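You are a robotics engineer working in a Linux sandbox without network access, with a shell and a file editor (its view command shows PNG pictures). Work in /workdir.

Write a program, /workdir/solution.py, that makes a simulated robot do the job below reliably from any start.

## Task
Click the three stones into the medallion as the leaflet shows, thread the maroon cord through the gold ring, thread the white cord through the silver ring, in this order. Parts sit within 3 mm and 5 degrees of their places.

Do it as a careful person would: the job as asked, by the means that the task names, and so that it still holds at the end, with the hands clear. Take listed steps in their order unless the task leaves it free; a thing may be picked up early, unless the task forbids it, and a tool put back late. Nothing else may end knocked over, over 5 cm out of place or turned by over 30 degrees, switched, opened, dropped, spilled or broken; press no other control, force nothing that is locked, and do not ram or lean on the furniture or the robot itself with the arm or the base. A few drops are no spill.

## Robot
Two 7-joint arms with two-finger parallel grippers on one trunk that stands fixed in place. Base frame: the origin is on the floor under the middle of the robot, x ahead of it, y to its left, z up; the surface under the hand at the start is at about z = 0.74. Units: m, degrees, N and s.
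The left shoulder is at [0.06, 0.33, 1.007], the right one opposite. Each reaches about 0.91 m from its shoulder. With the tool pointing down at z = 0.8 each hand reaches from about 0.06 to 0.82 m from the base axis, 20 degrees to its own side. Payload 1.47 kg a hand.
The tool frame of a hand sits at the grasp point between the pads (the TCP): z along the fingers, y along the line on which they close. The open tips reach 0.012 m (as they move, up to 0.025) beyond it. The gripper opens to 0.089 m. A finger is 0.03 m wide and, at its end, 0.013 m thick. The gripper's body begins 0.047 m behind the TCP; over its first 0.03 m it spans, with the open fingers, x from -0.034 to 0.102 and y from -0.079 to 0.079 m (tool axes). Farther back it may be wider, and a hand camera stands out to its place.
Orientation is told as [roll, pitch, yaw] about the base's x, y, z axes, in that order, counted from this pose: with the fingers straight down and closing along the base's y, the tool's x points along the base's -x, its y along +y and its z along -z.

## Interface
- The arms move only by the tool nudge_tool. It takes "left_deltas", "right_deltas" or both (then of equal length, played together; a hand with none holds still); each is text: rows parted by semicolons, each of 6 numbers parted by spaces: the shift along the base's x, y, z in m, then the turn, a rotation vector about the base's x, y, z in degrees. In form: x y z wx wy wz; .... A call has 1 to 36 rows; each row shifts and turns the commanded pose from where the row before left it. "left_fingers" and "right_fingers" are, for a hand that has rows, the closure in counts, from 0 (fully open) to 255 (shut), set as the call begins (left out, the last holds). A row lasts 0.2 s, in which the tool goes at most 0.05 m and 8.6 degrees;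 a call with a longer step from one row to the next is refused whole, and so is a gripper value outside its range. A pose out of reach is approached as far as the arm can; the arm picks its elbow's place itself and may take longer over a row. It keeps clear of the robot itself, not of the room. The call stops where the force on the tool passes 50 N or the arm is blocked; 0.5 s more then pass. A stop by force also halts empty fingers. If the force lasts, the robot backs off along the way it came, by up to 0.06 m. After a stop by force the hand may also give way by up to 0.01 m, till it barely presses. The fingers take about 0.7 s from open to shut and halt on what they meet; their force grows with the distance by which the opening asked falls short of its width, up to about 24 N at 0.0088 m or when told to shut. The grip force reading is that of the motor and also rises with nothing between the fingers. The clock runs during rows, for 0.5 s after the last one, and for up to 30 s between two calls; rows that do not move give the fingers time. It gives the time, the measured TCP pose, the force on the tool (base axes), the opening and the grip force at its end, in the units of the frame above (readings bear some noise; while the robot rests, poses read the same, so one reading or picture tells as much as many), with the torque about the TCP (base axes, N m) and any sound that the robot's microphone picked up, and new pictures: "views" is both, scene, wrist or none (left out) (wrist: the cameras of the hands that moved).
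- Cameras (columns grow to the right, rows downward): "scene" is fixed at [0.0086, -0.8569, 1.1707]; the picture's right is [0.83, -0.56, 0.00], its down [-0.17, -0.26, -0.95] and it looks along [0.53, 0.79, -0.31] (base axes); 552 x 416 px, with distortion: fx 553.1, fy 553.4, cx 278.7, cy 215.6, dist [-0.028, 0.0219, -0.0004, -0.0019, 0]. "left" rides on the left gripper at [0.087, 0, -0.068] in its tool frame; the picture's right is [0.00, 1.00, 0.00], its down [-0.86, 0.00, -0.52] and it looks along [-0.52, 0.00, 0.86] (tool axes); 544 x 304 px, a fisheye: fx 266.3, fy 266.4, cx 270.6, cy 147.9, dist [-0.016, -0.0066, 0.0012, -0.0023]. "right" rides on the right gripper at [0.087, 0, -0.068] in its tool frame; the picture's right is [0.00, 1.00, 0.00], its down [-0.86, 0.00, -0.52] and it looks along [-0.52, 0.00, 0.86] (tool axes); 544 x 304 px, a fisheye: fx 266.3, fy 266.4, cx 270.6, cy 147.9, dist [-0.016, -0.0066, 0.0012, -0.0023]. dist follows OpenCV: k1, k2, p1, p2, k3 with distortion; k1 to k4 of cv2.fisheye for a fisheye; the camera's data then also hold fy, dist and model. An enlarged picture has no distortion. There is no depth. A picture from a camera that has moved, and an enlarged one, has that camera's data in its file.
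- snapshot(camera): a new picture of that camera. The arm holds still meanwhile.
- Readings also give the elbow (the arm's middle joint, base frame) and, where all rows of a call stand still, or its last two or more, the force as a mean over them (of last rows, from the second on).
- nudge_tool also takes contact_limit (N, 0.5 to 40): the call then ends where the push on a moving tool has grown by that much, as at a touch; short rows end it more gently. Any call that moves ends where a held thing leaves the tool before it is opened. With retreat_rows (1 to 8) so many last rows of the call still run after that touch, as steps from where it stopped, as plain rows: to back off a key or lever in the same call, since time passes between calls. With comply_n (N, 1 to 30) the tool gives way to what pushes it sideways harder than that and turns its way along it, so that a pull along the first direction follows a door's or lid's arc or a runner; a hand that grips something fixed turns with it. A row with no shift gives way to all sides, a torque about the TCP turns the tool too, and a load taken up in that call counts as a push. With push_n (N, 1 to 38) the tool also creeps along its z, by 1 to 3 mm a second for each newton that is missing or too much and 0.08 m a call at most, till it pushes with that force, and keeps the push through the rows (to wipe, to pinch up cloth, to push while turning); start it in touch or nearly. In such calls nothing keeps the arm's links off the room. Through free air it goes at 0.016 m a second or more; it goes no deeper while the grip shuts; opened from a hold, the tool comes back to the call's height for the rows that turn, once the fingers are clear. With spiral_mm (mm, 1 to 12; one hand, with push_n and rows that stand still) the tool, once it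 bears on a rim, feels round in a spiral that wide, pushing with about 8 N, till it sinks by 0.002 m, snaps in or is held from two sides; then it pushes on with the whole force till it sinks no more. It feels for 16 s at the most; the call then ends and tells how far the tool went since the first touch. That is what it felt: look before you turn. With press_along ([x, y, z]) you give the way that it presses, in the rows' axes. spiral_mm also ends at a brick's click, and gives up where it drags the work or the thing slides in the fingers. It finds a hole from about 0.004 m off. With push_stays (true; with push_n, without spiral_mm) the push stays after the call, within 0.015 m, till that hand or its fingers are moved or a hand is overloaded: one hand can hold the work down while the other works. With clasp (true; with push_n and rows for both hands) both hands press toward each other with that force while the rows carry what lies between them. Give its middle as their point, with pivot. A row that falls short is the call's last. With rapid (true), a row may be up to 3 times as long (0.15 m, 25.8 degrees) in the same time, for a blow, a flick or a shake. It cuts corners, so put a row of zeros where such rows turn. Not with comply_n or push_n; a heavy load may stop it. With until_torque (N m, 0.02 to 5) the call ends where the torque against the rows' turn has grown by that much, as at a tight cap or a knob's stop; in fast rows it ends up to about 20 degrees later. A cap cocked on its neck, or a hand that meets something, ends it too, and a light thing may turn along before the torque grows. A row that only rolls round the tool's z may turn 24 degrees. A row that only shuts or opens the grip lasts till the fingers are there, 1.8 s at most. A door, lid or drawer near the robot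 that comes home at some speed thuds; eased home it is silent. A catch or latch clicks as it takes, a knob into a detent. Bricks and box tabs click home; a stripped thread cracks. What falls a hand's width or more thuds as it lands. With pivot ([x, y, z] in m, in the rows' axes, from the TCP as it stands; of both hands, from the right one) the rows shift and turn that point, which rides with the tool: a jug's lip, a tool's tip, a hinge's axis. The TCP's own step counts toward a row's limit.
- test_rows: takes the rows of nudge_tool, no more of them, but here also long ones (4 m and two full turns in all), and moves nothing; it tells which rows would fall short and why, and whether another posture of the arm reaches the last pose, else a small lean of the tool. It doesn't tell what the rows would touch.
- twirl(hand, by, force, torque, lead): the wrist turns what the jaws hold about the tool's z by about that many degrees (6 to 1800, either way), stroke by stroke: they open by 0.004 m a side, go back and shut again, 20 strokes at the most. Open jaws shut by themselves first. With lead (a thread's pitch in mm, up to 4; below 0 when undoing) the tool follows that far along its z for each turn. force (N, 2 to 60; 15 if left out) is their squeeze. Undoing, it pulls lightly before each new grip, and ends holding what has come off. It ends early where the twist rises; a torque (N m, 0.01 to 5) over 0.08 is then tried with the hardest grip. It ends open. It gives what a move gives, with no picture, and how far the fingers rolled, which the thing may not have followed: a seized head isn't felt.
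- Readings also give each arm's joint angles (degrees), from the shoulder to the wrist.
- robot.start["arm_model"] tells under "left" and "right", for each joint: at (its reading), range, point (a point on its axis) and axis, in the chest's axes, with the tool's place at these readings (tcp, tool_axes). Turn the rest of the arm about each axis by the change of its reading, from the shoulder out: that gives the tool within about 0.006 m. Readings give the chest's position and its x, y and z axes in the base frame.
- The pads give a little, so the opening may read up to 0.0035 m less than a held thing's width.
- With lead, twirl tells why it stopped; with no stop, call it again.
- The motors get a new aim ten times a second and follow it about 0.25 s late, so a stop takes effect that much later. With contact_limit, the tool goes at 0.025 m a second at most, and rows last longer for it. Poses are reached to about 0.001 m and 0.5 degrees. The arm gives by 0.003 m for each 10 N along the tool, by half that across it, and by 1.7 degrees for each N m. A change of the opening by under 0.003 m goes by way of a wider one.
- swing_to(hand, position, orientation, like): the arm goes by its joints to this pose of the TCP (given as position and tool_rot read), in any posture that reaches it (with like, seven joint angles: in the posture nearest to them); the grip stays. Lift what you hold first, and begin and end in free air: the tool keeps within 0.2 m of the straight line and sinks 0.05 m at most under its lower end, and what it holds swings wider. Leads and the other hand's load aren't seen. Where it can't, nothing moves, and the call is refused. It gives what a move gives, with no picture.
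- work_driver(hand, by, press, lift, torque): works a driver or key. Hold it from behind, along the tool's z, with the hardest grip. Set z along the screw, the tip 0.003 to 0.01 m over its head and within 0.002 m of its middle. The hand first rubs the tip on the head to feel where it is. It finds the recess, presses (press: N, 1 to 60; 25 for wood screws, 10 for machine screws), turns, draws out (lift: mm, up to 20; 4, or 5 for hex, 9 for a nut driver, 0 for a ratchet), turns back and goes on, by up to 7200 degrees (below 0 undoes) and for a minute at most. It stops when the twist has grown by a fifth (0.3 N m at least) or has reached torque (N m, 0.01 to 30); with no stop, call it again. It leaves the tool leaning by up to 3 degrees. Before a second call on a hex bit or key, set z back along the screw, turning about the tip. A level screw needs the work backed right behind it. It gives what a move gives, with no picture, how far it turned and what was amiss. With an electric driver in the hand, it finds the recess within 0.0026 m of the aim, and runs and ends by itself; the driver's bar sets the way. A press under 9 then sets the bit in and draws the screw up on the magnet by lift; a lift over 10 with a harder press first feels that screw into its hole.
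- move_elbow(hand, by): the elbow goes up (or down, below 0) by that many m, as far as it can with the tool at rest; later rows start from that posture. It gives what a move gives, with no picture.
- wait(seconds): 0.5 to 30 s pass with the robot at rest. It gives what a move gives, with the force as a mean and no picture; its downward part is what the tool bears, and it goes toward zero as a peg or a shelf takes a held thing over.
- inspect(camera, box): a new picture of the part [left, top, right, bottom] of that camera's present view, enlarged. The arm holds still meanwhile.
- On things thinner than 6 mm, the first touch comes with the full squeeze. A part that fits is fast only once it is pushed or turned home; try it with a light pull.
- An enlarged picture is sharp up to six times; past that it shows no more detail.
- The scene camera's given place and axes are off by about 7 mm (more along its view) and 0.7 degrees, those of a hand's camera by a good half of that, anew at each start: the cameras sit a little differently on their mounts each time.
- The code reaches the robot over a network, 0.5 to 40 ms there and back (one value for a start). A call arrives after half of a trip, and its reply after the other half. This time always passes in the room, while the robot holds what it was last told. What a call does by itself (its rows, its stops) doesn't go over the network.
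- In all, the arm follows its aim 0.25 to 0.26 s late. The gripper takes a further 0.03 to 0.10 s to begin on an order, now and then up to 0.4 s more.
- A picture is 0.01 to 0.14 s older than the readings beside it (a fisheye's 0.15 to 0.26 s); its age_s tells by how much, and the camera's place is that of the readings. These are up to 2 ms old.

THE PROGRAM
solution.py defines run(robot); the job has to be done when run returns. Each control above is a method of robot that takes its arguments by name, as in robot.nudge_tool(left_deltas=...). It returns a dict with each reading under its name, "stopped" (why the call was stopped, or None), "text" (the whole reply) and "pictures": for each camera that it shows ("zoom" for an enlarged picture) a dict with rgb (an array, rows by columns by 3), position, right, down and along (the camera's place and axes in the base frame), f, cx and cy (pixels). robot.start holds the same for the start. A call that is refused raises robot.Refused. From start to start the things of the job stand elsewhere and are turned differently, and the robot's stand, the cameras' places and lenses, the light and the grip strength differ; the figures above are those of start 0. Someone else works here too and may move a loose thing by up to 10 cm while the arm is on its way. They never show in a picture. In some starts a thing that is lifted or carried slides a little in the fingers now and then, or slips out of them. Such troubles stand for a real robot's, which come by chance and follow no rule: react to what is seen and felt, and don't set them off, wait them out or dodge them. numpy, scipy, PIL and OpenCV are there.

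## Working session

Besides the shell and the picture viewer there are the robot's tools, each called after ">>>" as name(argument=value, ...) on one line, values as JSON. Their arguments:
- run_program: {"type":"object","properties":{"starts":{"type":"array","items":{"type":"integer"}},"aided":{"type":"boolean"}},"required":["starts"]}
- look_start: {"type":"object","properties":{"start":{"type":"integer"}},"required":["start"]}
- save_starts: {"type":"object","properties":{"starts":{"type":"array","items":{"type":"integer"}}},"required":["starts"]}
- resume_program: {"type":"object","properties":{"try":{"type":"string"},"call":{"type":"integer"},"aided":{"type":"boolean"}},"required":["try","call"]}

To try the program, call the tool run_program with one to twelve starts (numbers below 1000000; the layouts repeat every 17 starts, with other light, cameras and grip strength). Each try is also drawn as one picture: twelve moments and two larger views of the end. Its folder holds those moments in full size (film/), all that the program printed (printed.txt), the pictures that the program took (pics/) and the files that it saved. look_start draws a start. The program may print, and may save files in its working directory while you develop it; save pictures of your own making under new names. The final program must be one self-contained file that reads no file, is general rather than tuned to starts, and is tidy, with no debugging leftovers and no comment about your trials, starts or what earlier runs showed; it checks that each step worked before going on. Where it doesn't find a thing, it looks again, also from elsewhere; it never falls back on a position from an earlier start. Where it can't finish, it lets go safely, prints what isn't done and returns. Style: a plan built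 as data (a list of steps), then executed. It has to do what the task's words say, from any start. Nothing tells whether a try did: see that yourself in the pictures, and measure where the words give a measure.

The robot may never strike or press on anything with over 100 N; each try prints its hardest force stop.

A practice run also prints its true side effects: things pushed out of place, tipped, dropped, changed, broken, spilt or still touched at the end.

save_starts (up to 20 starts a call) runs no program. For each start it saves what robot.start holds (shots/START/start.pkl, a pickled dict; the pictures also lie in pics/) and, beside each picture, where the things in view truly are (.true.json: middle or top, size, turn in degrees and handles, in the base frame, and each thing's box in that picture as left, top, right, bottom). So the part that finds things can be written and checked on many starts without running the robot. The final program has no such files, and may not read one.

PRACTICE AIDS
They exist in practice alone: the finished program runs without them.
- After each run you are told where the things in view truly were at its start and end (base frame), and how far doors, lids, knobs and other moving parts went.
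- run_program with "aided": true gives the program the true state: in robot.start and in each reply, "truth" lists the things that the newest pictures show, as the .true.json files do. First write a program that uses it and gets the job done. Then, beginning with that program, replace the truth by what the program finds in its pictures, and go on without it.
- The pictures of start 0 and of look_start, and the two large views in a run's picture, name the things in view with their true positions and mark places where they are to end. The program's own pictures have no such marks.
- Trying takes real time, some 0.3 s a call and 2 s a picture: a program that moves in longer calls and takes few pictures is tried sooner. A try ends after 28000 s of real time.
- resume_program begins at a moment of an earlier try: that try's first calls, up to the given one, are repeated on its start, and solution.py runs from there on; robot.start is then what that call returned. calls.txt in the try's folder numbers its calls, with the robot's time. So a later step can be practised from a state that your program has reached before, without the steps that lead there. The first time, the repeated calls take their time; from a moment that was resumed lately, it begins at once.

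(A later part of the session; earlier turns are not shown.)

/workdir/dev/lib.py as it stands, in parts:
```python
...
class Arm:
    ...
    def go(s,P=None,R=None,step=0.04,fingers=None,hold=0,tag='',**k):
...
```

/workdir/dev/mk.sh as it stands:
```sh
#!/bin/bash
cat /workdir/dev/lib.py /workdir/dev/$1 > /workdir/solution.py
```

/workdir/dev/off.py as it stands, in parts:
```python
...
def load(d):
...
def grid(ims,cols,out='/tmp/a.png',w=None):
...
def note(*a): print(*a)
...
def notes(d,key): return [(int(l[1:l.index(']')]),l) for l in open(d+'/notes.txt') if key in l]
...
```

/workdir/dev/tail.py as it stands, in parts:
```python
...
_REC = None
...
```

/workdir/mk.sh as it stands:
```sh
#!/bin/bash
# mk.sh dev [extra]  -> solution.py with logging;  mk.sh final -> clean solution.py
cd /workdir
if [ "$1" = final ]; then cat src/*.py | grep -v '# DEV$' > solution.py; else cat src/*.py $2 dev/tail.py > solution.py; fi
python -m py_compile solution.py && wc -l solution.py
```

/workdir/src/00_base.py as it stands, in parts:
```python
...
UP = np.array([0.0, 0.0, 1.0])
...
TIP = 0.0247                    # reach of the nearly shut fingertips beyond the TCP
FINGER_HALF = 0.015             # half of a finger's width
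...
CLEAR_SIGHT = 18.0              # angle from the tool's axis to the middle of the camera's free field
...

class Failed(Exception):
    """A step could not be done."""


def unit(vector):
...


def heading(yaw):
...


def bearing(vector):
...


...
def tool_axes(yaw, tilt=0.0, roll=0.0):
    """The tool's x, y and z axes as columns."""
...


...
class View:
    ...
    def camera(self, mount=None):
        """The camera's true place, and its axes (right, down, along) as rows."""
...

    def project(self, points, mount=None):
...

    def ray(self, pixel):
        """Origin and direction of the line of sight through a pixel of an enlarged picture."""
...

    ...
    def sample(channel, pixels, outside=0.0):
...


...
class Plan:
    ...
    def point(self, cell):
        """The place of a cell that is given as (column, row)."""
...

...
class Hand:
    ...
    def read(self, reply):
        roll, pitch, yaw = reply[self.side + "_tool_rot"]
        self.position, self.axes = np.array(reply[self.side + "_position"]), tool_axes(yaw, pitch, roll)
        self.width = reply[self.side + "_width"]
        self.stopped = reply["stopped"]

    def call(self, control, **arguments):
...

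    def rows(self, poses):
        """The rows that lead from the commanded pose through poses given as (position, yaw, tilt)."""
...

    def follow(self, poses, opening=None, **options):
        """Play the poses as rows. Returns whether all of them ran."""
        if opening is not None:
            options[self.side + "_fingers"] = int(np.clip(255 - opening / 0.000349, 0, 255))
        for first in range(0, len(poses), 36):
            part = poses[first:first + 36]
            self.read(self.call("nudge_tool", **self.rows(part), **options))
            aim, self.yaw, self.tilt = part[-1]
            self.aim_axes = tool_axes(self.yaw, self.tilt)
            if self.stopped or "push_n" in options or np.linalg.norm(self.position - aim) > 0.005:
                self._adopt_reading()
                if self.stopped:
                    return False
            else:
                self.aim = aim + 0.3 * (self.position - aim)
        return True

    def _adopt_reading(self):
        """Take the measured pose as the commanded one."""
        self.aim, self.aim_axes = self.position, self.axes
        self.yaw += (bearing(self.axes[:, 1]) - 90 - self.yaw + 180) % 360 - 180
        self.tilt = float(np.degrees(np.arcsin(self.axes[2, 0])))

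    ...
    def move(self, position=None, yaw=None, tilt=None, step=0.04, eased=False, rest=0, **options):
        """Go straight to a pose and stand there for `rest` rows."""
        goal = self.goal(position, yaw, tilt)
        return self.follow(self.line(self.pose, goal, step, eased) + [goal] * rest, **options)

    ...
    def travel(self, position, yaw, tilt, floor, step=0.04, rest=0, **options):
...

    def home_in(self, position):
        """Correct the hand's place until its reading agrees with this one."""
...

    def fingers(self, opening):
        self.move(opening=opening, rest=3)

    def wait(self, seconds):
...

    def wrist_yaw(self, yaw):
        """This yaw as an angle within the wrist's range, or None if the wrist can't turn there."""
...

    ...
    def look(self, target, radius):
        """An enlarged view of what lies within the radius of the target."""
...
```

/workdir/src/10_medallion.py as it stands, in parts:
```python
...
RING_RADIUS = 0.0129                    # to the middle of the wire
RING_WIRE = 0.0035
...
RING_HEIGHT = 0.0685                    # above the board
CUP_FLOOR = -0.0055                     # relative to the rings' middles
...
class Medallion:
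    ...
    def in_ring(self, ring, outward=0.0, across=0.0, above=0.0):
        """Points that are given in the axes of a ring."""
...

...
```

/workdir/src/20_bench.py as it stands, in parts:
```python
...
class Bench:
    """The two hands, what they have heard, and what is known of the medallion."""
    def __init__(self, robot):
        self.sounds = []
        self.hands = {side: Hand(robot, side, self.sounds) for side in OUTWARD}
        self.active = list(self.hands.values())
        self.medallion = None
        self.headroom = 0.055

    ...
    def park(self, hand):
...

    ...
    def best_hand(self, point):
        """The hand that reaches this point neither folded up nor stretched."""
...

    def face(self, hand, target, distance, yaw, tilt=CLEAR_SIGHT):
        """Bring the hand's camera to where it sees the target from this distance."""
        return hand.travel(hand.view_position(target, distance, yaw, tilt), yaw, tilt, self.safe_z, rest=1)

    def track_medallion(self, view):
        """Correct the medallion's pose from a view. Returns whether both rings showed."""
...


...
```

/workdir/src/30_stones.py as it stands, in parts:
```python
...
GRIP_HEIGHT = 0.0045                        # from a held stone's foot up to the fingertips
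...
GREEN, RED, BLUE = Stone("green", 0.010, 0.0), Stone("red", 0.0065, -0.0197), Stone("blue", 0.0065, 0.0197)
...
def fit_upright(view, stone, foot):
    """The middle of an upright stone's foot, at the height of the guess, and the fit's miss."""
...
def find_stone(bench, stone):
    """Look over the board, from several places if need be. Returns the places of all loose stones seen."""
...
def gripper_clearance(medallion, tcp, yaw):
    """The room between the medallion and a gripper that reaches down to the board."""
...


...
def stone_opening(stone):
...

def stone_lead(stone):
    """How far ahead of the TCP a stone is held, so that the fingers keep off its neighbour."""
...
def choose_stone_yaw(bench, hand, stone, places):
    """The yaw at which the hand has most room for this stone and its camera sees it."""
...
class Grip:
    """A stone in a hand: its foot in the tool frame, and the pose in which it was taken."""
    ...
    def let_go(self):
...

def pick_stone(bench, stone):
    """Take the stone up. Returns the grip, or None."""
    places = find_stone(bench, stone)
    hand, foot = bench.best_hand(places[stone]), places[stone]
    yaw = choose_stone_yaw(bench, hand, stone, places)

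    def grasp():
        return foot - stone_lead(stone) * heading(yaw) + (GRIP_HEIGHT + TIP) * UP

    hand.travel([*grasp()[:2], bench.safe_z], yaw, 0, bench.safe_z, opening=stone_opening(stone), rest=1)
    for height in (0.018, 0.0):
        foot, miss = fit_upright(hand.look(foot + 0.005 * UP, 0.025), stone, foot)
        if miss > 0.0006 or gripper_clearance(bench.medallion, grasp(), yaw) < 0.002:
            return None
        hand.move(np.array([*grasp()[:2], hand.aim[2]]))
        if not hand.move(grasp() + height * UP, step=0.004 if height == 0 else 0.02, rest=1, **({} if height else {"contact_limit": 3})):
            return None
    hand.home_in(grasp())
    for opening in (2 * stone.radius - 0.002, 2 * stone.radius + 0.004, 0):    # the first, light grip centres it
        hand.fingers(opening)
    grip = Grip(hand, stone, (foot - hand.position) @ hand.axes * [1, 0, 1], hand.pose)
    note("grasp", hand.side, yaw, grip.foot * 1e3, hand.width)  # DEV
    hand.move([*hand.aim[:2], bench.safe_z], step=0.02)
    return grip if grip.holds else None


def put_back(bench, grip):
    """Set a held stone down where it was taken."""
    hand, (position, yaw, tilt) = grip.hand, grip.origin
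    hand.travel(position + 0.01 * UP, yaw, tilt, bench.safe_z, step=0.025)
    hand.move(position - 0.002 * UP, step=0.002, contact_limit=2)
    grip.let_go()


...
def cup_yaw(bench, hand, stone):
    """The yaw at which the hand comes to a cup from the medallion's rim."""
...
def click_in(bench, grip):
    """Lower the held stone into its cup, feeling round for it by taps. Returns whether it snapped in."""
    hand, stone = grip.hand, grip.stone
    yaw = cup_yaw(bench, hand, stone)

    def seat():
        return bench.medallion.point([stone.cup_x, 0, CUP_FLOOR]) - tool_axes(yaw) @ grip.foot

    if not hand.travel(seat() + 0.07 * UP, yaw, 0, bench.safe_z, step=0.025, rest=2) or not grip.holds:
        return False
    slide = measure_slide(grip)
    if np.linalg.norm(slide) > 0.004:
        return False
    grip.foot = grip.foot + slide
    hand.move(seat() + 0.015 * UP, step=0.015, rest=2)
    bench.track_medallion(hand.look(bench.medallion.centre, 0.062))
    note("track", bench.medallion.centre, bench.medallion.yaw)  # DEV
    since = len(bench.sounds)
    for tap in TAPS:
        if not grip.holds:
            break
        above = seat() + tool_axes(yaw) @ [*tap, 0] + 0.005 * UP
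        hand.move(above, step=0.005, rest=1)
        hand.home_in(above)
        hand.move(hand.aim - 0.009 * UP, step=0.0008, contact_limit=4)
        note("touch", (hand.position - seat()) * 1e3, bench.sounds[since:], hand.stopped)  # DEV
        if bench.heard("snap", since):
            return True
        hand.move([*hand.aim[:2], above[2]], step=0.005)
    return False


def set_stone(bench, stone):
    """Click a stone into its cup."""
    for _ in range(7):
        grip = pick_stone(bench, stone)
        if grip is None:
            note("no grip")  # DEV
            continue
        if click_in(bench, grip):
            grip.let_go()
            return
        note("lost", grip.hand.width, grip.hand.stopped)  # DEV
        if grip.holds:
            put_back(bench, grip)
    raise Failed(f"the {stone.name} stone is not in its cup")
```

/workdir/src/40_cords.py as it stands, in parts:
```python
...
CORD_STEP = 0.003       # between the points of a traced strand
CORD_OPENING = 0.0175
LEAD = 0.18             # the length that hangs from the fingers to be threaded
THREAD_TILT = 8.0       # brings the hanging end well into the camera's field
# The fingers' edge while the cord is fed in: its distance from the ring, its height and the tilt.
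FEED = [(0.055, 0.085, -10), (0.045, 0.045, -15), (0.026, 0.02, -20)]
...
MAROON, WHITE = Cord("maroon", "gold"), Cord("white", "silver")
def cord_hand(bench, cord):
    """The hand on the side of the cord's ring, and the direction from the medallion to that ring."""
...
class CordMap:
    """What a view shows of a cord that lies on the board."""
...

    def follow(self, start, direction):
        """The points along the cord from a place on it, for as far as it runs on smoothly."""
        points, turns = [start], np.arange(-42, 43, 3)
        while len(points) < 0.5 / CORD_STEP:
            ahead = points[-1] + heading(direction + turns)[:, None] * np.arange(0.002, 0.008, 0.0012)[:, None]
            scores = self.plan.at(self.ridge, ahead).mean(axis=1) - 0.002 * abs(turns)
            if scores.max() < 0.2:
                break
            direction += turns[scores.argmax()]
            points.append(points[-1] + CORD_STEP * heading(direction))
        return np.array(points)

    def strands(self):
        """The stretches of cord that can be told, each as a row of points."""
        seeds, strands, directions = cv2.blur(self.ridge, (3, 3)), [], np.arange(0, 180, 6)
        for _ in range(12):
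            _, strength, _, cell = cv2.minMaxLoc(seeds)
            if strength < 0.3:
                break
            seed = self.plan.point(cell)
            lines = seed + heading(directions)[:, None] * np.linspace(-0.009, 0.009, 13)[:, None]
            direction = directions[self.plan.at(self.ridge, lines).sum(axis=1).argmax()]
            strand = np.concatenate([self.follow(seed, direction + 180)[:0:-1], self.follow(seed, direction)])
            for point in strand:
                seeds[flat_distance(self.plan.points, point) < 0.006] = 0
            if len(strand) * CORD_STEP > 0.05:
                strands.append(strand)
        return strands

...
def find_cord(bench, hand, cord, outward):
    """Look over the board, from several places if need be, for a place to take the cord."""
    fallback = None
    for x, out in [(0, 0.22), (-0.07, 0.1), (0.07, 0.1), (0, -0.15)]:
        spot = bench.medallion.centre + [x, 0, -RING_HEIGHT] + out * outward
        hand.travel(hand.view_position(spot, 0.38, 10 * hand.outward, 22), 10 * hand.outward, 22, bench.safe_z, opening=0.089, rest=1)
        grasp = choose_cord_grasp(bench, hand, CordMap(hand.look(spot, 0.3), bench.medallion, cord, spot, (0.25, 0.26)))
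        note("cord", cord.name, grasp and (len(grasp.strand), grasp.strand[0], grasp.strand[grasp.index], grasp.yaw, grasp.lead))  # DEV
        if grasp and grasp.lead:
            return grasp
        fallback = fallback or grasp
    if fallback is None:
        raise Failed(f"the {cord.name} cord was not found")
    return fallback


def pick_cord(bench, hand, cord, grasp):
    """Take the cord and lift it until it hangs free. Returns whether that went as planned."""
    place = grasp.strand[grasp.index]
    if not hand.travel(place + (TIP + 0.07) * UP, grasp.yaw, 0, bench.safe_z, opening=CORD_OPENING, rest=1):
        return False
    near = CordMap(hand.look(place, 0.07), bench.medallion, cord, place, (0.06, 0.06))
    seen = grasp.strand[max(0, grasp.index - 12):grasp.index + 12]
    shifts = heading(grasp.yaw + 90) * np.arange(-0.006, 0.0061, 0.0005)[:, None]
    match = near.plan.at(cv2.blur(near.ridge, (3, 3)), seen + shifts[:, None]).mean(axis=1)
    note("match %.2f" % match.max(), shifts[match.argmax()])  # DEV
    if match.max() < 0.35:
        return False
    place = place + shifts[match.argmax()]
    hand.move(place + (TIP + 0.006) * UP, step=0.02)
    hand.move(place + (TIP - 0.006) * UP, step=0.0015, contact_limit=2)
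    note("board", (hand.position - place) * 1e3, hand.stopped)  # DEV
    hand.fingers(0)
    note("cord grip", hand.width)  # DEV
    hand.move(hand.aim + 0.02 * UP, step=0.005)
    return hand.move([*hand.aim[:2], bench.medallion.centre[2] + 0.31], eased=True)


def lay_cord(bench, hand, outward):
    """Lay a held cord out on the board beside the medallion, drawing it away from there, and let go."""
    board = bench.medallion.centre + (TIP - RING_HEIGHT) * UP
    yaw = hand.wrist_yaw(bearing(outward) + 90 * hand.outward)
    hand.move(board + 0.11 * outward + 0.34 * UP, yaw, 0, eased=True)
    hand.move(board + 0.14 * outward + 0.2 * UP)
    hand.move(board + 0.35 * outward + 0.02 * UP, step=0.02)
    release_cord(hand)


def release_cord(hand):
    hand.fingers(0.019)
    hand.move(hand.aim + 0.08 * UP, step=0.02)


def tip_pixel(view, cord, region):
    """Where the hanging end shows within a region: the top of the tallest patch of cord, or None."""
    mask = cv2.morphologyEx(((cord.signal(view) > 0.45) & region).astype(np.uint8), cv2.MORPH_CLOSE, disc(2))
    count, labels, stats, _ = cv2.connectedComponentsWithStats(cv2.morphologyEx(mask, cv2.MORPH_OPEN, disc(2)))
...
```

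View /tmp/a.png

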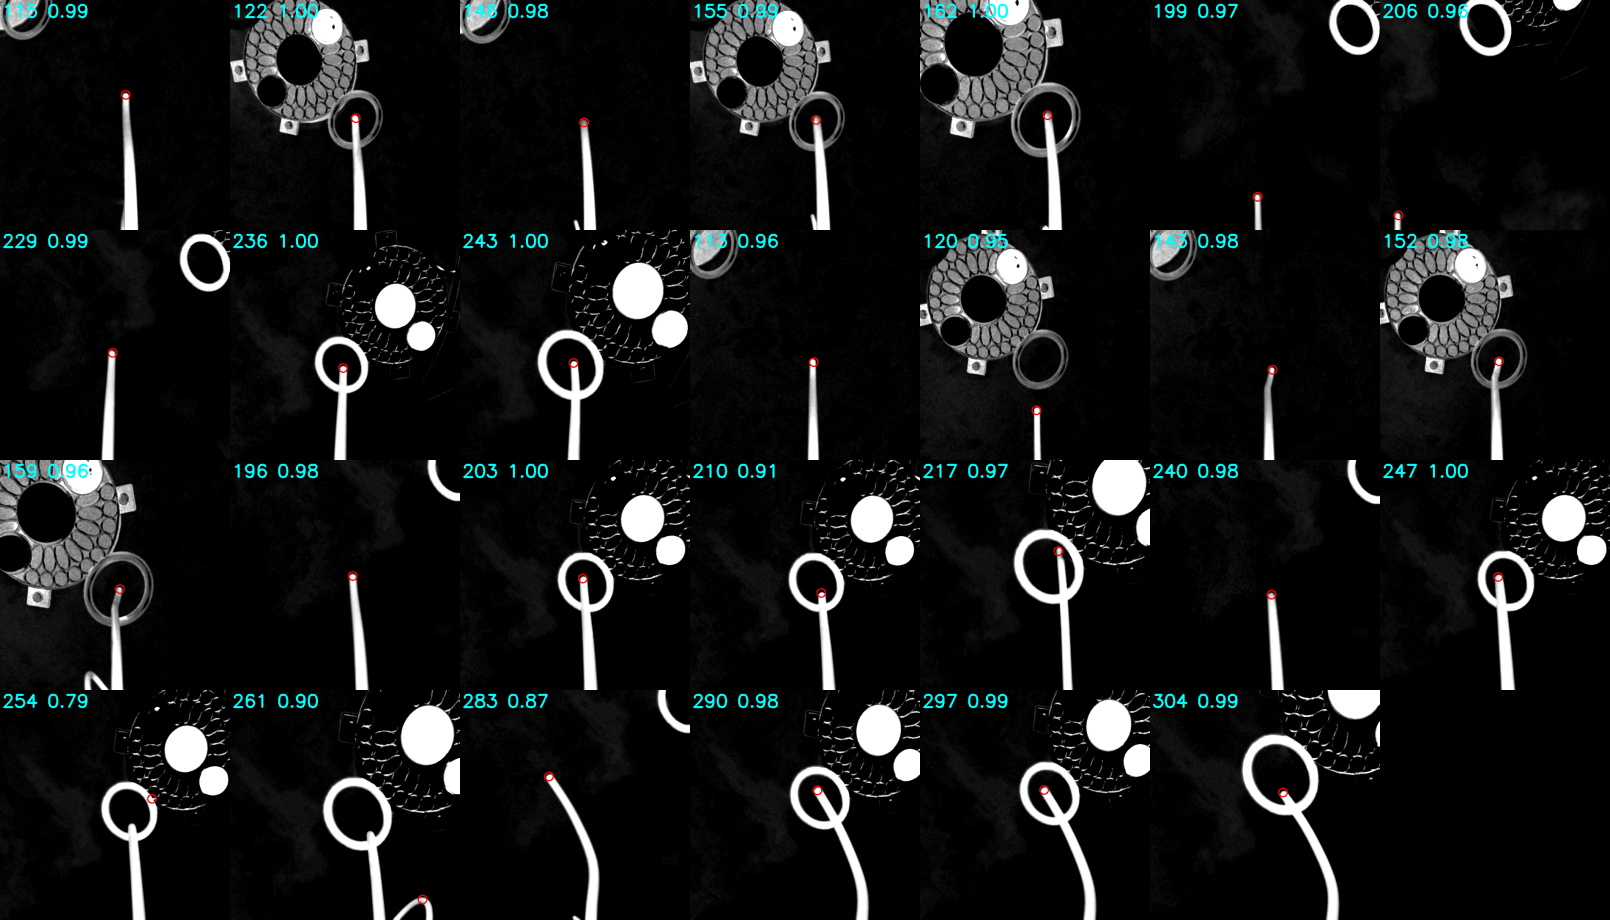

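```bash
cd /workdir && python - <<'EOF'
p='src/00_base.py'; s=open(p).read()
s=s.replace('''class Failed(Exception):
    """A step could not be done."""
''','''class Setback(Exception):
    """A try at a step went wrong."""


class Slipped(Setback):
    """The held thing left the fingers."""
''')
i=s.index('    def follow(self'); j=s.index('    def _adopt_reading')
s=s[:i]+'''    def follow(self, poses, opening=None, **options):
        """Play the poses as rows. Only a move with a contact limit may end early."""
        if opening is not None:
            options[self.side + "_fingers"] = int(np.clip(255 - opening / 0.000349, 0, 255))
        for first in range(0, len(poses), 36):
            part = poses[first:first + 36]
            reply = self.call("nudge_tool", **self.rows(part), **options)
            self.read(reply)
            aim, self.yaw, self.tilt = part[-1]
            self.aim, self.aim_axes = aim + 0.3 * (self.position - aim), tool_axes(self.yaw, self.tilt)
            if reply["stopped"] or "push_n" in options or np.linalg.norm(self.position - aim) > 0.005:
                self._adopt_reading()
            if reply["stopped"]:
                if "left the tool" in reply["stopped"]:
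                    raise Slipped("it slipped out of the fingers")
                if "contact_limit" not in options:
                    raise Setback(f"the {self.side} arm was stopped on its way")
                return

'''+s[j:]
s=s.replace('''        self.stopped = reply["stopped"]\n''','')
s=s.replace("        return self.follow(","        self.follow(")
s=s.replace('''    def fingers(self, opening):
        self.move(opening=opening, rest=3)
''','''    def fingers(self, opening, **options):
        self.move(opening=opening, rest=3, **options)

    def rise(self, height, **options):
        """Go straight up to at least this height."""
        if self.aim[2] < height - 0.001:
            self.move([*self.aim[:2], height], **options)
''')
open(p,'w').write(s)

p='src/20_bench.py'; s=open(p).read()
s=s.replace("raise Failed(","raise Setback(").replace("        return hand.travel(","        hand.travel(")
open(p,'w').write(s)

p='src/30_stones.py'; s=open(p).read()
s=s.replace("raise Failed(","raise Setback(")
i=s.index('def pick_stone'); j=s.index('def put_back')
s=s[:i]+'''def pick_stone(bench, stone):
    """Take the stone up. Returns the grip."""
    places = find_stone(bench, stone)
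    hand, foot = bench.best_hand(places[stone]), places[stone]
    yaw = choose_stone_yaw(bench, hand, stone, places)

    def grasp():
        return foot - stone_lead(stone) * heading(yaw) + (GRIP_HEIGHT + TIP) * UP

    hand.travel([*grasp()[:2], bench.safe_z], yaw, 0, bench.safe_z, opening=stone_opening(stone), rest=1)
    for height, pace in ((0.018, {"step": 0.02}), (0.0, {"step": 0.004, "contact_limit": 3})):
        foot, miss = fit_upright(hand.look(foot + 0.005 * UP, 0.025), stone, foot)
        if miss > 0.0006 or gripper_clearance(bench.medallion, grasp(), yaw) < 0.002:
            raise Setback("the stone does not stand free where it was seen")
        hand.move([*grasp()[:2], hand.aim[2]])
        hand.move(grasp() + height * UP, rest=1, **pace)
    if hand.position[2] > grasp()[2] + 0.003:
        raise Setback("the fingers met something on their way down")
    hand.home_in(grasp())
    for opening in (2 * stone.radius - 0.002, 2 * stone.radius + 0.004, 0):    # the first, light grip centres it
        hand.fingers(opening)
    grip = Grip(hand, stone, (foot - hand.position) @ hand.axes * [1, 0, 1], hand.pose)
    note("grasp", hand.side, yaw, grip.foot * 1e3, hand.width)  # DEV
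    if not grip.holds:
        grip.let_go()
        raise Setback("the fingers did not close on the stone")
    return grip


'''+s[j:]
s=s.replace('''    if not hand.travel(seat() + 0.07 * UP, yaw, 0, bench.safe_z, step=0.025, rest=2) or not grip.holds:
        return False
''','''    hand.travel(seat() + 0.07 * UP, yaw, 0, bench.safe_z, step=0.025, rest=2)
''')
s=s.replace('''    if np.linalg.norm(slide) > 0.004:
        return False
''','''    if not grip.holds or np.linalg.norm(slide) > 0.004:
        raise Setback("the stone has moved in the fingers")
''')
s=s.replace('''        if not grip.holds:
            break
        above''','''        above''')
s=s.replace(", bench.sounds[since:], hand.stopped)",", bench.sounds[since:])")
s=s.replace('''            return True
        hand.move([*hand.aim[:2], above[2]], step=0.005)
    return False
''','''            return
        hand.rise(above[2], step=0.005)
    raise Setback("the stone did not snap in")
''').replace("feeling round for it by taps. Returns whether it snapped in.","feeling round for it by taps, until it snaps in.")
i=s.index('def set_stone')
s=s[:i]+'''def set_stone(bench, stone):
    """Click a stone into its cup."""
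    grip = pick_stone(bench, stone)
    try:
        click_in(bench, grip)
    except (Setback, bench.refused):
        if grip.holds:
            put_back(bench, grip)
        raise
    grip.let_go()
'''
open(p,'w').write(s)

p='src/20_bench.py'; s=open(p).read()
s=s.replace("        self.sounds = []\n","        self.refused = robot.Refused\n        self.sounds = []\n")
open(p,'w').write(s)

p='src/40_cords.py'; s=open(p).read()
s=s.replace("raise Failed(","raise Setback(")
s=s.replace('''CORD_OPENING = 0.0175
''','''CORD_OPENING = 0.0175
CORD_PINCH = 0.0013     # a harder squeeze would press the cord out of the fingertips
CARRY_HEIGHT = 0.31     # of the TCP above the rings, at which a cord hangs clear of them
''')
i=s.index('def pick_cord')
s=s[:i]+'''def pick_cord(bench, hand, cord, grasp):
    """Pinch the cord, with the fingertips pressed lightly on the board."""
    place = grasp.strand[grasp.index]
    hand.travel(place + (TIP + 0.07) * UP, grasp.yaw, 0, bench.safe_z, opening=CORD_OPENING, rest=1)
    near = CordMap(hand.look(place, 0.07), bench.medallion, cord, place, (0.06, 0.06))
    seen = grasp.strand[max(0, grasp.index - 12):grasp.index + 12]
    shifts = heading(grasp.yaw + 90) * np.arange(-0.006, 0.0061, 0.0005)[:, None]
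    match = near.plan.at(cv2.blur(near.ridge, (3, 3)), seen + shifts[:, None]).mean(axis=1)
    note("match %.2f" % match.max(), shifts[match.argmax()])  # DEV
    if match.max() < 0.35:
        raise Setback("the cord does not lie where it was seen")
    place = place + shifts[match.argmax()]
    hand.move(place + (TIP + 0.006) * UP, step=0.02)
    hand.move(place + (TIP - 0.006) * UP, step=0.0015, contact_limit=2)
    hand.move(rest=2, push_n=5, push_stays=True)
    hand.fingers(CORD_PINCH, push_n=5)
    note("cord grip", (hand.position - place) * 1e3, hand.width, _REC.log[-1][2][hand.side + "_gripper_force"])  # DEV


def lay_cord(bench, hand, outward):
    """Lay a held cord out on the board beside the medallion, drawing it away from there, and let go."""
    board = bench.medallion.centre + (TIP - RING_HEIGHT) * UP
    hand.rise(bench.medallion.centre[2] + CARRY_HEIGHT, step=0.02)
    hand.move(board + 0.11 * outward + 0.34 * UP, hand.wrist_yaw(bearing(outward) + 90 * hand.outward), 0, eased=True)
    hand.move(board + 0.14 * outward + 0.2 * UP)
    hand.move(board + 0.35 * outward + 0.02 * UP, step=0.02)
    release_cord(hand)


def release_cord(hand):
    hand.fingers(0.019)
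    hand.move(hand.aim + 0.08 * UP, step=0.02)


def spot_tip(view, cord, guess, reach):
    """The hanging end's place at the height of the guess and within reach of it, or None.

    In the picture the cord comes up from the fingers and stops, with bare board on three sides.
    """
    scale, signal = view.scale(guess), np.clip(2 * cord.signal(view), 0, 1)
    half = int(0.006 * scale)
    down, across = np.mgrid[-half:half + 1, -half:half + 1] / scale
    score = np.zeros_like(signal)
    for lean in np.radians(np.arange(-45, 46, 15)):
        along, side = down * np.cos(lean) + across * np.sin(lean), across * np.cos(lean) - down * np.sin(lean)
        stub = abs(along - 0.0022) < 0.0028
        parts = [stub & (abs(side) < 0.0009), stub & (abs(side - 0.003) < 0.0005), stub & (abs(side + 0.003) < 0.0005),
                 (abs(side) < 0.002) & (abs(along + 0.0025) < 0.0008)]
        on, *off = (cv2.filter2D(signal, -1, part / part.sum()) for part in parts)
        score = np.maximum(score, on - np.max(off, axis=0))
    within = cv2.circle(np.zeros_like(score), view.project(guess).astype(int).tolist(), int(reach * scale), 1, -1)
    _, strength, _, pixel = cv2.minMaxLoc(score * within)
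    origin, direction = view.ray(pixel)
    note("  tip %.2f" % strength, (origin + direction * (guess - origin)[2] / direction[2] - guess) * 1e3)  # DEV
    return origin + direction * (guess - origin)[2] / direction[2] if strength > 0.55 else None


def sight_tip(hand, cord, guess, reach):
    """The hanging end's place once it hangs still, and the line of sight to it."""
    last = None
    for pause in (1.0, 0.5, 0.8, 1.4, 2.0, 2.6):
        hand.wait(pause)
        view = hand.look(guess, reach + 0.01)
        tip = spot_tip(view, cord, guess, reach)
        if tip is not None and last is not None and np.linalg.norm(tip - last) < 0.0025:
            return (tip + last) / 2, unit(tip - view.camera()[0])
        last = tip
    raise Setback("the cord's end does not hang where it should")


def lower_through(bench, hand, cord, lead, outward):
    """Hang the cord's end over the ring and lower it through along the camera's line of sight."""
    ring, yaw = bench.medallion.in_ring(cord.ring), bearing(outward) - 45 * hand.outward
    hanging = -0.062 * heading(yaw) - (lead + TIP - 0.014) * UP      # from the TCP to the cord's end
    hand.move(ring + 0.07 * outward + 0.04 * UP - hanging, yaw, THREAD_TILT, eased=True)
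    tip, sight = sight_tip(hand, cord, hand.position + hanging, 0.045)
    for beyond, reach in ((-0.035, 0.012), (0.025, 0.008)):
        target = ring + beyond * sight
        note("aim", beyond, (tip - hand.position) * 1e3, (target - tip) * 1e3)  # DEV
        hand.move(hand.aim + target - tip, step=0.01, eased=True)
        tip, sight = sight_tip(hand, cord, target, reach)


def feed(bench, hand, cord):
    """Feed the hanging length in after the end."""
    ring = bench.medallion.in_ring(cord.ring)
    for distance, height, tilt in FEED:
        edge = ring + distance * heading(hand.yaw) + height * UP
        hand.move(edge - tool_axes(hand.yaw, tilt) @ [FINGER_HALF, 0, TIP], tilt=tilt, step=0.01, eased=True)


def is_threaded(bench, cord):
    """Whether views from all round agree on a place where the cord passes through the ring's opening."""
    hand, outward = cord_hand(bench, cord)
    cells = np.mgrid[-0.011:0.0111:0.0004, -0.011:0.0111:0.0004].reshape(2, -1)
    cells = cells[:, np.hypot(*cells) < RING_RADIUS - RING_WIRE + 0.0003]
    agreement = np.ones(cells.shape[1])
    for turn, slant in ((-60, 35), (0, 50), (60, 35), (60, 0)):
        bench.face(hand, bench.medallion.centre + 0.02 * outward, 0.22, bearing(outward) + turn, CLEAR_SIGHT - slant)
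        view = hand.look(bench.medallion.centre, 0.062)
        bench.track_medallion(view)
        agreement = np.minimum(agreement, view.sample(cord.signal(view), view.project(bench.medallion.in_ring(cord.ring, *cells))))
    note("threaded", cord.name, [int((agreement > t).sum()) for t in (0.3, 0.45, 0.6, 0.8)], bench.medallion.centre, bench.medallion.yaw)  # DEV
    return (agreement > 0.6).sum() >= 12


def thread_cord(bench, cord):
    """Thread a cord through its ring."""
    bench.headroom = 0.12
    hand, outward = cord_hand(bench, cord)
    grasp = find_cord(bench, hand, cord, outward)
    pick_cord(bench, hand, cord, grasp)
    try:
        hand.rise(hand.aim[2] + 0.02, step=0.007)
        hand.rise(bench.medallion.centre[2] + CARRY_HEIGHT, eased=True)
        if grasp.lead is None:
            raise Setback("no end of the cord lay free")
        lower_through(bench, hand, cord, grasp.lead, outward)
        feed(bench, hand, cord)
    except Slipped:
        release_cord(hand)
        raise
    except (Setback, bench.refused):
        lay_cord(bench, hand, outward)
        raise
    release_cord(hand)
    if not is_threaded(bench, cord):
        raise Setback("the cord does not pass through the ring")
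'''
open(p,'w').write(s)
EOF
cat > src/90_plan.py <<'EOF'


# ---------------------------------------------------------------------------------------------
# The job

# Each step: its name, how often it is tried, and what does it. A step checks its own result.
PLAN = [
    ("find the medallion", 2, find_medallion),
    ("calibrate the right camera", 2, calibrate, "right"),
    ("calibrate the left camera", 2, calibrate, "left"),
    ("click in the green stone", 8, set_stone, GREEN),
    ("click in the red stone", 8, set_stone, RED),
    ("click in the blue stone", 8, set_stone, BLUE),
    ("thread the maroon cord through the gold ring", 6, thread_cord, MAROON),
    ("thread the white cord through the silver ring", 6, thread_cord, WHITE),
]


def perform(bench, name, tries, action, *arguments):
    """Try a step until it has worked. Returns whether it has."""
    for _ in range(tries):
        try:
            action(bench, *arguments)
        except (Setback, bench.refused) as reason:
            print(f"Trying to {name}: {reason}.")
            note("SETBACK", reason)  # DEV
        else:
            print(f"Done: {name}.") if False else note("done", name)  # DEV
            return True
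    return False


def run(robot):
    bench = Bench(robot)
    for index, step in enumerate(PLAN):
        if not perform(bench, *step):
            print("Not done: " + "; ".join(name for name, *_ in PLAN[index:]) + ".")
            break
    for hand in bench.active:
        bench.face(hand, bench.medallion.centre - 0.03 * UP, 0.3, 120 * hand.outward, -10)  # DEV
        hand.look(bench.medallion.centre - 0.03 * UP, 0.14)  # DEV
        bench.park(hand)
EOF
cat > dev/x_drop.py <<'EOF'


def drop(bench, stone, seat):
    rng = np.random.default_rng(int(bench.hands['left'].lens['f'] * 1e4) + int(stone.cup_x * 1e4) + 500)
    grip = pick_stone(bench, stone)
    hand = grip.hand
    if seat:
        click_in(bench, grip); grip.let_go(); return
    yaw = cup_yaw(bench, hand, stone)
    at = bench.medallion.point([stone.cup_x + rng.normal() * 0.012, rng.normal() * 0.018, CUP_FLOOR + rng.uniform(0.03, 0.07)])
    hand.travel(at - tool_axes(yaw) @ grip.foot, yaw, 0, bench.safe_z, step=0.025)
    hand.fingers(0.06); hand.wait(1.0)
    for yaw in (15, 105, 195, 280):
        bench.face(hand, bench.medallion.centre - 0.035 * UP, 0.26, yaw * hand.outward, -17)
        hand.look(bench.medallion.centre - 0.035 * UP, 0.08)
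    T = {t['name']: t for t in _REC.log[-1][2]['truth']}
    for k in range(1, 9): T = {**{t['name']: t for t in _REC.log[-k][2].get('truth', [])}, **T}
    t = T.get(stone.name + ' stone')
    note('dropped', stone.name, t and (((np.array(t['centre']) - bench.medallion.centre) * 1e3).round(), t['tilt']), 'med', T['gold medallion']['tilt'], T['gold medallion']['yaw'])


PLAN = PLAN[:3] + [("g", 2, lambda b: drop(b, GREEN, int(b.hands['left'].lens['f'] * 1e3) % 2)), ("r", 2, drop, RED, 0), ("b", 2, drop, BLUE, 0)]
EOF
./mk.sh dev dev/x_drop.py
```

```text
1135 solution.py
```

>>> run_program(starts=[34,35,37,39,41,42,46,47], aided=true)

```text
start 34: the program ran to its end; ended at 187 s after 101 calls; force stops 0; side effects: none; picture: runs/019_start34/film.png
truly, at the start (base frame, m): green stone middle [0.341, 0.088, 0.757], turned 143.0 degrees; red stone middle [0.271, -0.188, 0.757], turned 172.0 degrees; blue stone middle [0.305, 0.062, 0.757], turned -45.0 degrees; maroon cord middle [0.394, 0.094, 0.753]; gold ring top [0.395, -0.106, 0.821], turned 0.0 degrees; white cord middle [0.394, -0.382, 0.753]; silver ring top [0.395, -0.184, 0.821], turned -180.0 degrees; gold medallion middle [0.395, -0.145, 0.821], turned -90.0 degrees; yellow work board middle [0.385, -0.145, 0.778], turned -90.0 degrees; yellow rope middle [0.598, -0.315, 0.747]; yellow rope brass end middle [0.598, -0.157, 0.748], turned -1.0 degrees; red rope brass end middle [0.628, -0.348, 0.748], turned 178.0 degrees; red rope middle [0.628, -0.145, 0.746]
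truly, at the end (base frame, m): green stone middle [0.407, -0.14, 0.822], turned 138.0 degrees; red stone middle [0.393, -0.149, 0.822], turned -163.0 degrees; blue stone middle [0.428, -0.193, 0.757], turned 1.0 degrees; maroon cord middle [0.394, 0.094, 0.753]; gold ring top [0.395, -0.106, 0.821], turned 0.0 degrees; white cord middle [0.394, -0.382, 0.753]; silver ring top [0.395, -0.184, 0.821], turned -180.0 degrees; gold medallion middle [0.395, -0.145, 0.821], turned -90.0 degrees; yellow rope brass end middle [0.598, -0.473, 0.748], turned 178.0 degrees; blue napkin middle [0.332, -0.767, 0.754]; yellow rope middle [0.598, -0.315, 0.747]

start 35: the program ran to its end; ended at 197 s after 106 calls; force stops 0; side effects: none; picture: runs/019_start35/film.png
truly, at the start (base frame, m): green stone middle [0.264, -0.223, 0.757], turned 143.0 degrees; red stone middle [0.232, -0.036, 0.757], turned 54.0 degrees; blue stone middle [0.261, -0.115, 0.757], turned -101.0 degrees; maroon cord middle [0.394, 0.144, 0.753]; gold ring top [0.395, -0.056, 0.821], turned 0.0 degrees; white cord middle [0.394, -0.332, 0.753]; silver ring top [0.395, -0.134, 0.821], turned -180.0 degrees; gold medallion middle [0.395, -0.095, 0.821], turned -90.0 degrees; yellow work board middle [0.385, -0.095, 0.778], turned -90.0 degrees; yellow rope middle [0.598, -0.265, 0.747]; red rope brass end middle [0.628, -0.298, 0.748], turned 178.0 degrees; yellow rope brass end middle [0.598, -0.107, 0.748], turned -1.0 degrees; blue rope middle [0.598, 0.075, 0.747]; yellow rope brass end middle [0.598, -0.423, 0.748], turned 178.0 degrees; red rope middle [0.628, -0.095, 0.746]; blue rope brass end middle [0.598, 0.188, 0.748], turned -1.0 degrees
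truly, at the end (base frame, m): green stone middle [0.408, -0.09, 0.822], turned 97.0 degrees; red stone middle [0.396, -0.116, 0.82], turned -153.0 degrees; blue stone middle [0.497, -0.129, 0.757], turned 170.0 degrees; maroon cord middle [0.394, 0.144, 0.753]; gold ring top [0.395, -0.056, 0.821], turned 0.0 degrees; white cord middle [0.394, -0.332, 0.753]; silver ring top [0.395, -0.134, 0.821], turned -180.0 degrees; blue napkin middle [0.332, -0.717, 0.754]; yellow rope brass end middle [0.598, -0.423, 0.748], turned 178.0 degrees; red tea towel middle [0.542, -0.704, 0.756]

start 37: the program ran to its end; ended at 193 s after 99 calls; force stops 0; side effects: none; picture: runs/019_start37/film.png
truly, at the start (base frame, m): green stone middle [0.286, -0.138, 0.757], turned 16.0 degrees; red stone middle [0.241, -0.022, 0.757], turned 5.0 degrees; blue stone middle [0.334, -0.072, 0.757], turned -177.0 degrees; maroon cord middle [0.394, 0.244, 0.753]; gold ring top [0.395, 0.044, 0.821], turned 0.0 degrees; white cord middle [0.394, -0.232, 0.753]; silver ring top [0.395, -0.034, 0.821], turned -180.0 degrees; gold medallion middle [0.395, 0.005, 0.821], turned -90.0 degrees; yellow rope middle [0.598, -0.165, 0.747]; blue rope middle [0.598, 0.175, 0.747]; yellow work board middle [0.385, 0.005, 0.778], turned -90.0 degrees; yellow rope brass end middle [0.598, -0.323, 0.748], turned 178.0 degrees; red rope brass end middle [0.628, -0.198, 0.748], turned 178.0 degrees; blue rope brass end middle [0.598, 0.288, 0.748], turned -1.0 degrees; red rope brass end middle [0.628, 0.208, 0.748], turned -1.0 degrees; blue rope brass end middle [0.598, 0.062, 0.748], turned 178.0 degrees
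truly, at the end (base frame, m): green stone middle [0.405, 0.009, 0.822], turned 73.0 degrees; red stone middle [0.404, -0.083, 0.759], turned 40.0 degrees; blue stone middle [0.615, -0.045, 0.747], turned 160.0 degrees; maroon cord middle [0.394, 0.244, 0.753]; gold ring top [0.395, 0.044, 0.821], turned 0.0 degrees; white cord middle [0.394, -0.232, 0.753]; silver ring top [0.395, -0.034, 0.821], turned -180.0 degrees; blue napkin middle [0.332, -0.617, 0.754]; red tea towel middle [0.542, -0.604, 0.756]; yellow rope brass end middle [0.598, -0.323, 0.748], turned 175.0 degrees

start 39: the program ran to its end; ended at 190 s after 101 calls; force stops 0; side effects: none; picture: runs/019_start39/film.png
truly, at the start (base frame, m): green stone middle [0.354, 0.213, 0.757], turned 142.0 degrees; red stone middle [0.302, 0.042, 0.757], turned 145.0 degrees; blue stone middle [0.359, -0.116, 0.757], turned 98.0 degrees; maroon cord middle [0.394, 0.244, 0.753]; gold ring top [0.395, 0.044, 0.821], turned 0.0 degrees; white cord middle [0.394, -0.232, 0.753]; silver ring top [0.395, -0.034, 0.821], turned -180.0 degrees; gold medallion middle [0.395, 0.005, 0.821], turned -90.0 degrees; yellow rope middle [0.598, -0.165, 0.747]; yellow work board middle [0.385, 0.005, 0.778], turned -90.0 degrees; red rope brass end middle [0.628, -0.198, 0.748], turned 178.0 degrees; yellow rope brass end middle [0.598, -0.323, 0.748], turned 178.0 degrees; yellow rope brass end middle [0.598, -0.007, 0.748], turned -1.0 degrees; red rope middle [0.628, 0.005, 0.746]
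truly, at the end (base frame, m): green stone middle [0.408, 0.012, 0.822], turned -163.0 degrees; red stone middle [0.394, 0.003, 0.822], turned -46.0 degrees; blue stone middle [0.423, -0.029, 0.759], turned 17.0 degrees; maroon cord middle [0.394, 0.244, 0.753]; gold ring top [0.395, 0.044, 0.821], turned 0.0 degrees; white cord middle [0.394, -0.232, 0.753]; silver ring top [0.395, -0.034, 0.821], turned -180.0 degrees; blue napkin middle [0.332, -0.617, 0.754]; red tea towel middle [0.542, -0.604, 0.756]; yellow rope brass end middle [0.598, -0.323, 0.748], turned 178.0 degrees

start 41: the program ran to its end; ended at 225 s after 121 calls; force stops 0; side effects: none; picture: runs/019_start41/film.png
truly, at the start (base frame, m): green stone middle [0.29, 0.051, 0.757], turned -59.0 degrees; red stone middle [0.294, -0.001, 0.757], turned -86.0 degrees; blue stone middle [0.313, -0.149, 0.757], turned -122.0 degrees; maroon cord middle [0.444, 0.244, 0.753]; gold ring top [0.445, 0.044, 0.821], turned 0.0 degrees; white cord middle [0.444, -0.232, 0.753]; silver ring top [0.445, -0.034, 0.821], turned -180.0 degrees; gold medallion middle [0.445, 0.005, 0.821], turned -90.0 degrees; yellow work board middle [0.435, 0.005, 0.778], turned -90.0 degrees; yellow rope middle [0.648, -0.165, 0.747]; yellow rope brass end middle [0.648, -0.323, 0.748], turned 178.0 degrees; red rope brass end middle [0.678, -0.198, 0.748], turned 178.0 degrees; yellow rope brass end middle [0.648, -0.007, 0.748], turned -1.0 degrees; blue rope middle [0.648, 0.175, 0.747]; blue rope brass end middle [0.648, 0.062, 0.748], turned 178.0 degrees
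truly, at the end (base frame, m): green stone middle [0.453, 0.01, 0.822], turned -9.0 degrees; red stone middle [0.4, -0.063, 0.759], turned -34.0 degrees; blue stone middle [0.61, -0.092, 0.757], turned -98.0 degrees; maroon cord middle [0.444, 0.244, 0.753]; gold ring top [0.445, 0.044, 0.821], turned 0.0 degrees; white cord middle [0.444, -0.232, 0.753]; silver ring top [0.445, -0.034, 0.821], turned -180.0 degrees; blue napkin middle [0.382, -0.617, 0.754]; red tea towel middle [0.592, -0.604, 0.756]
Trying to g: it slipped out of the fingers.

start 42: the program ran to its end; ended at 198 s after 105 calls; force stops 0; side effects: none; picture: runs/019_start42/film.png
truly, at the start (base frame, m): green stone middle [0.241, 0.142, 0.757], turned -139.0 degrees; red stone middle [0.291, -0.116, 0.757], turned -109.0 degrees; blue stone middle [0.291, -0.033, 0.757], turned -6.0 degrees; maroon cord middle [0.394, 0.294, 0.753]; gold ring top [0.395, 0.094, 0.821], turned 0.0 degrees; white cord middle [0.394, -0.182, 0.753]; silver ring top [0.395, 0.016, 0.821], turned -180.0 degrees; gold medallion middle [0.395, 0.055, 0.821], turned -90.0 degrees; yellow rope middle [0.598, -0.115, 0.747]; yellow rope brass end middle [0.598, -0.273, 0.748], turned 178.0 degrees; red rope brass end middle [0.628, -0.148, 0.748], turned 178.0 degrees; yellow work board middle [0.385, 0.055, 0.778], turned -90.0 degrees; blue rope middle [0.598, 0.225, 0.747]; blue rope brass end middle [0.598, 0.338, 0.748], turned -1.0 degrees; red rope brass end middle [0.628, 0.258, 0.748], turned -1.0 degrees; blue rope brass end middle [0.598, 0.112, 0.748], turned 178.0 degrees
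truly, at the end (base frame, m): green stone middle [0.404, 0.062, 0.822], turned 152.0 degrees; red stone middle [0.39, 0.052, 0.822], turned 123.0 degrees; blue stone middle [0.577, -0.08, 0.747], turned 70.0 degrees; maroon cord middle [0.394, 0.294, 0.753]; gold ring top [0.395, 0.094, 0.821], turned 0.0 degrees; white cord middle [0.394, -0.182, 0.753]; silver ring top [0.395, 0.016, 0.821], turned -180.0 degrees; blue napkin middle [0.332, -0.567, 0.754]; red tea towel middle [0.542, -0.554, 0.756]; blue rope brass end middle [0.598, 0.338, 0.748], turned -1.0 degrees

start 46: the program ran to its end; ended at 199 s after 108 calls; force stops 0; side effects: none; picture: runs/019_start46/film.png
truly, at the start (base frame, m): green stone middle [0.301, -0.012, 0.757], turned 65.0 degrees; red stone middle [0.3, -0.249, 0.757], turned -30.0 degrees; blue stone middle [0.352, -0.061, 0.757], turned 89.0 degrees; maroon cord middle [0.444, 0.144, 0.753]; gold ring top [0.445, -0.056, 0.821], turned 0.0 degrees; white cord middle [0.444, -0.332, 0.753]; silver ring top [0.445, -0.134, 0.821], turned -180.0 degrees; gold medallion middle [0.445, -0.095, 0.821], turned -90.0 degrees; yellow work board middle [0.435, -0.095, 0.778], turned -90.0 degrees; yellow rope middle [0.648, -0.265, 0.747]; blue rope middle [0.648, 0.075, 0.747]; blue rope brass end middle [0.648, -0.038, 0.748], turned 178.0 degrees; yellow rope brass end middle [0.648, -0.107, 0.748], turned -1.0 degrees; red rope brass end middle [0.678, -0.298, 0.748], turned 178.0 degrees; blue rope brass end middle [0.648, 0.188, 0.748], turned -1.0 degrees; red rope brass end middle [0.678, 0.108, 0.748], turned -1.0 degrees
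truly, at the end (base frame, m): green stone middle [0.341, 0.128, 0.762], turned 94.0 degrees; red stone middle [0.489, -0.018, 0.759], turned -82.0 degrees; blue stone middle [0.555, -0.069, 0.759], turned 123.0 degrees; maroon cord middle [0.444, 0.144, 0.753]; gold ring top [0.445, -0.056, 0.821], turned 0.0 degrees; white cord middle [0.444, -0.332, 0.753]; silver ring top [0.445, -0.133, 0.821], turned -180.0 degrees; blue napkin middle [0.382, -0.717, 0.754]
Trying to r: the stone does not stand free where it was seen.

start 47: the program ran to its end; ended at 203 s after 107 calls; force stops 0; side effects: none; picture: runs/019_start47/film.png
truly, at the start (base frame, m): green stone middle [0.368, 0.178, 0.757], turned 81.0 degrees; red stone middle [0.299, -0.075, 0.757], turned -122.0 degrees; blue stone middle [0.41, 0.088, 0.757], turned -28.0 degrees; maroon cord middle [0.444, 0.244, 0.753]; gold ring top [0.445, 0.044, 0.821], turned 0.0 degrees; white cord middle [0.444, -0.232, 0.753]; silver ring top [0.445, -0.034, 0.821], turned -180.0 degrees; gold medallion middle [0.445, 0.005, 0.821], turned -90.0 degrees; yellow work board middle [0.435, 0.005, 0.778], turned -90.0 degrees; yellow rope middle [0.648, -0.165, 0.747]; red rope brass end middle [0.678, -0.198, 0.748], turned 178.0 degrees; yellow rope brass end middle [0.648, -0.323, 0.748], turned 178.0 degrees; yellow rope brass end middle [0.648, -0.007, 0.748], turned -1.0 degrees; blue rope middle [0.648, 0.175, 0.747]; blue rope brass end middle [0.648, 0.062, 0.748], turned 178.0 degrees
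truly, at the end (base frame, m): green stone middle [0.458, 0.004, 0.822], turned 142.0 degrees; red stone middle [0.371, 0.024, 0.759], turned 66.0 degrees; blue stone middle [0.475, 0.144, 0.759], turned -33.0 degrees; maroon cord middle [0.444, 0.244, 0.753]; gold ring top [0.445, 0.044, 0.821], turned 0.0 degrees; white cord middle [0.444, -0.232, 0.753]; silver ring top [0.445, -0.034, 0.821], turned -180.0 degrees; blue napkin middle [0.382, -0.617, 0.754]; red tea towel middle [0.592, -0.604, 0.756]
```

```bash
cd /workdir/dev && grep -h dropped ../runs/019*/notes.txt | sed 's/array//' | cut -d' ' -f3- | paste - - - | cut -c1-220; python - <<'EOF'
from off import *
ims=[]
for s in (34,39,46,47):
    d='../runs/019_start%d'%s; log=pickle.load(open(d+'/log.pkl','rb'))
    i=notes(d,'dropped')[-1][0]
    idx=[j for j in range(i+1) if log[j][0]=='inspect'][-4:]
    ims+=[np.array(log[j][2]['pictures']['zoom']['rgb']) for j in idx]
grid(ims,4,w=400)
EOF
```

```text
green (([11.,  5.,  1.]), 0) med 0 -90.0	red (([-3., -4.,  1.]), 109) med 0 -90.0	blue (([ 32., -48., -64.]), 180) med 0 -90.0
green (([13.,  4.,  2.]), 0) med 0 -90.0	red (([  1., -22.,  -0.]), 180) med 0 -90.0	blue (([102., -35., -63.]), 180) med 0 -90.0
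green (([10.,  4.,  1.]), 0) med 0 -90.0	red (([  9., -88., -62.]), 90) med 0 -90.0	blue (([220., -50., -74.]), 90) med 0 -90.0
green (([11.,  4.,  2.]), 0) med 0 -90.0	red (([-1., -2.,  2.]), 90) med 0 -90.0	blue (([ 28., -34., -61.]), 90) med 0 -90.0
green (([8., 4., 1.]), 0) med 0 -90.0	red (([-44., -68., -62.]), 90) med 0 -90.0	blue (([166., -97., -64.]), 180) med 0 -90.0
green (([10.,  7.,  1.]), 0) med 0 -90.0	red (([-4., -3.,  1.]), 16) med 0 -90.0	blue (([ 183., -135.,  -74.]), 90) med 0 -90.0
green (([-104.,  223.,  -59.]), 90) med 0 -90.0	red (([ 44.,  77., -62.]), 90) med 0 -90.0	blue (([110.,  26., -62.]), 90) med 0 -90.0
green (([10., -2.,  1.]), 0) med 0 -90.0	red (([-75.,  18., -62.]), 90) med 0 -90.0	blue (([ 29., 138., -62.]), 90) med 0 -90.0
```

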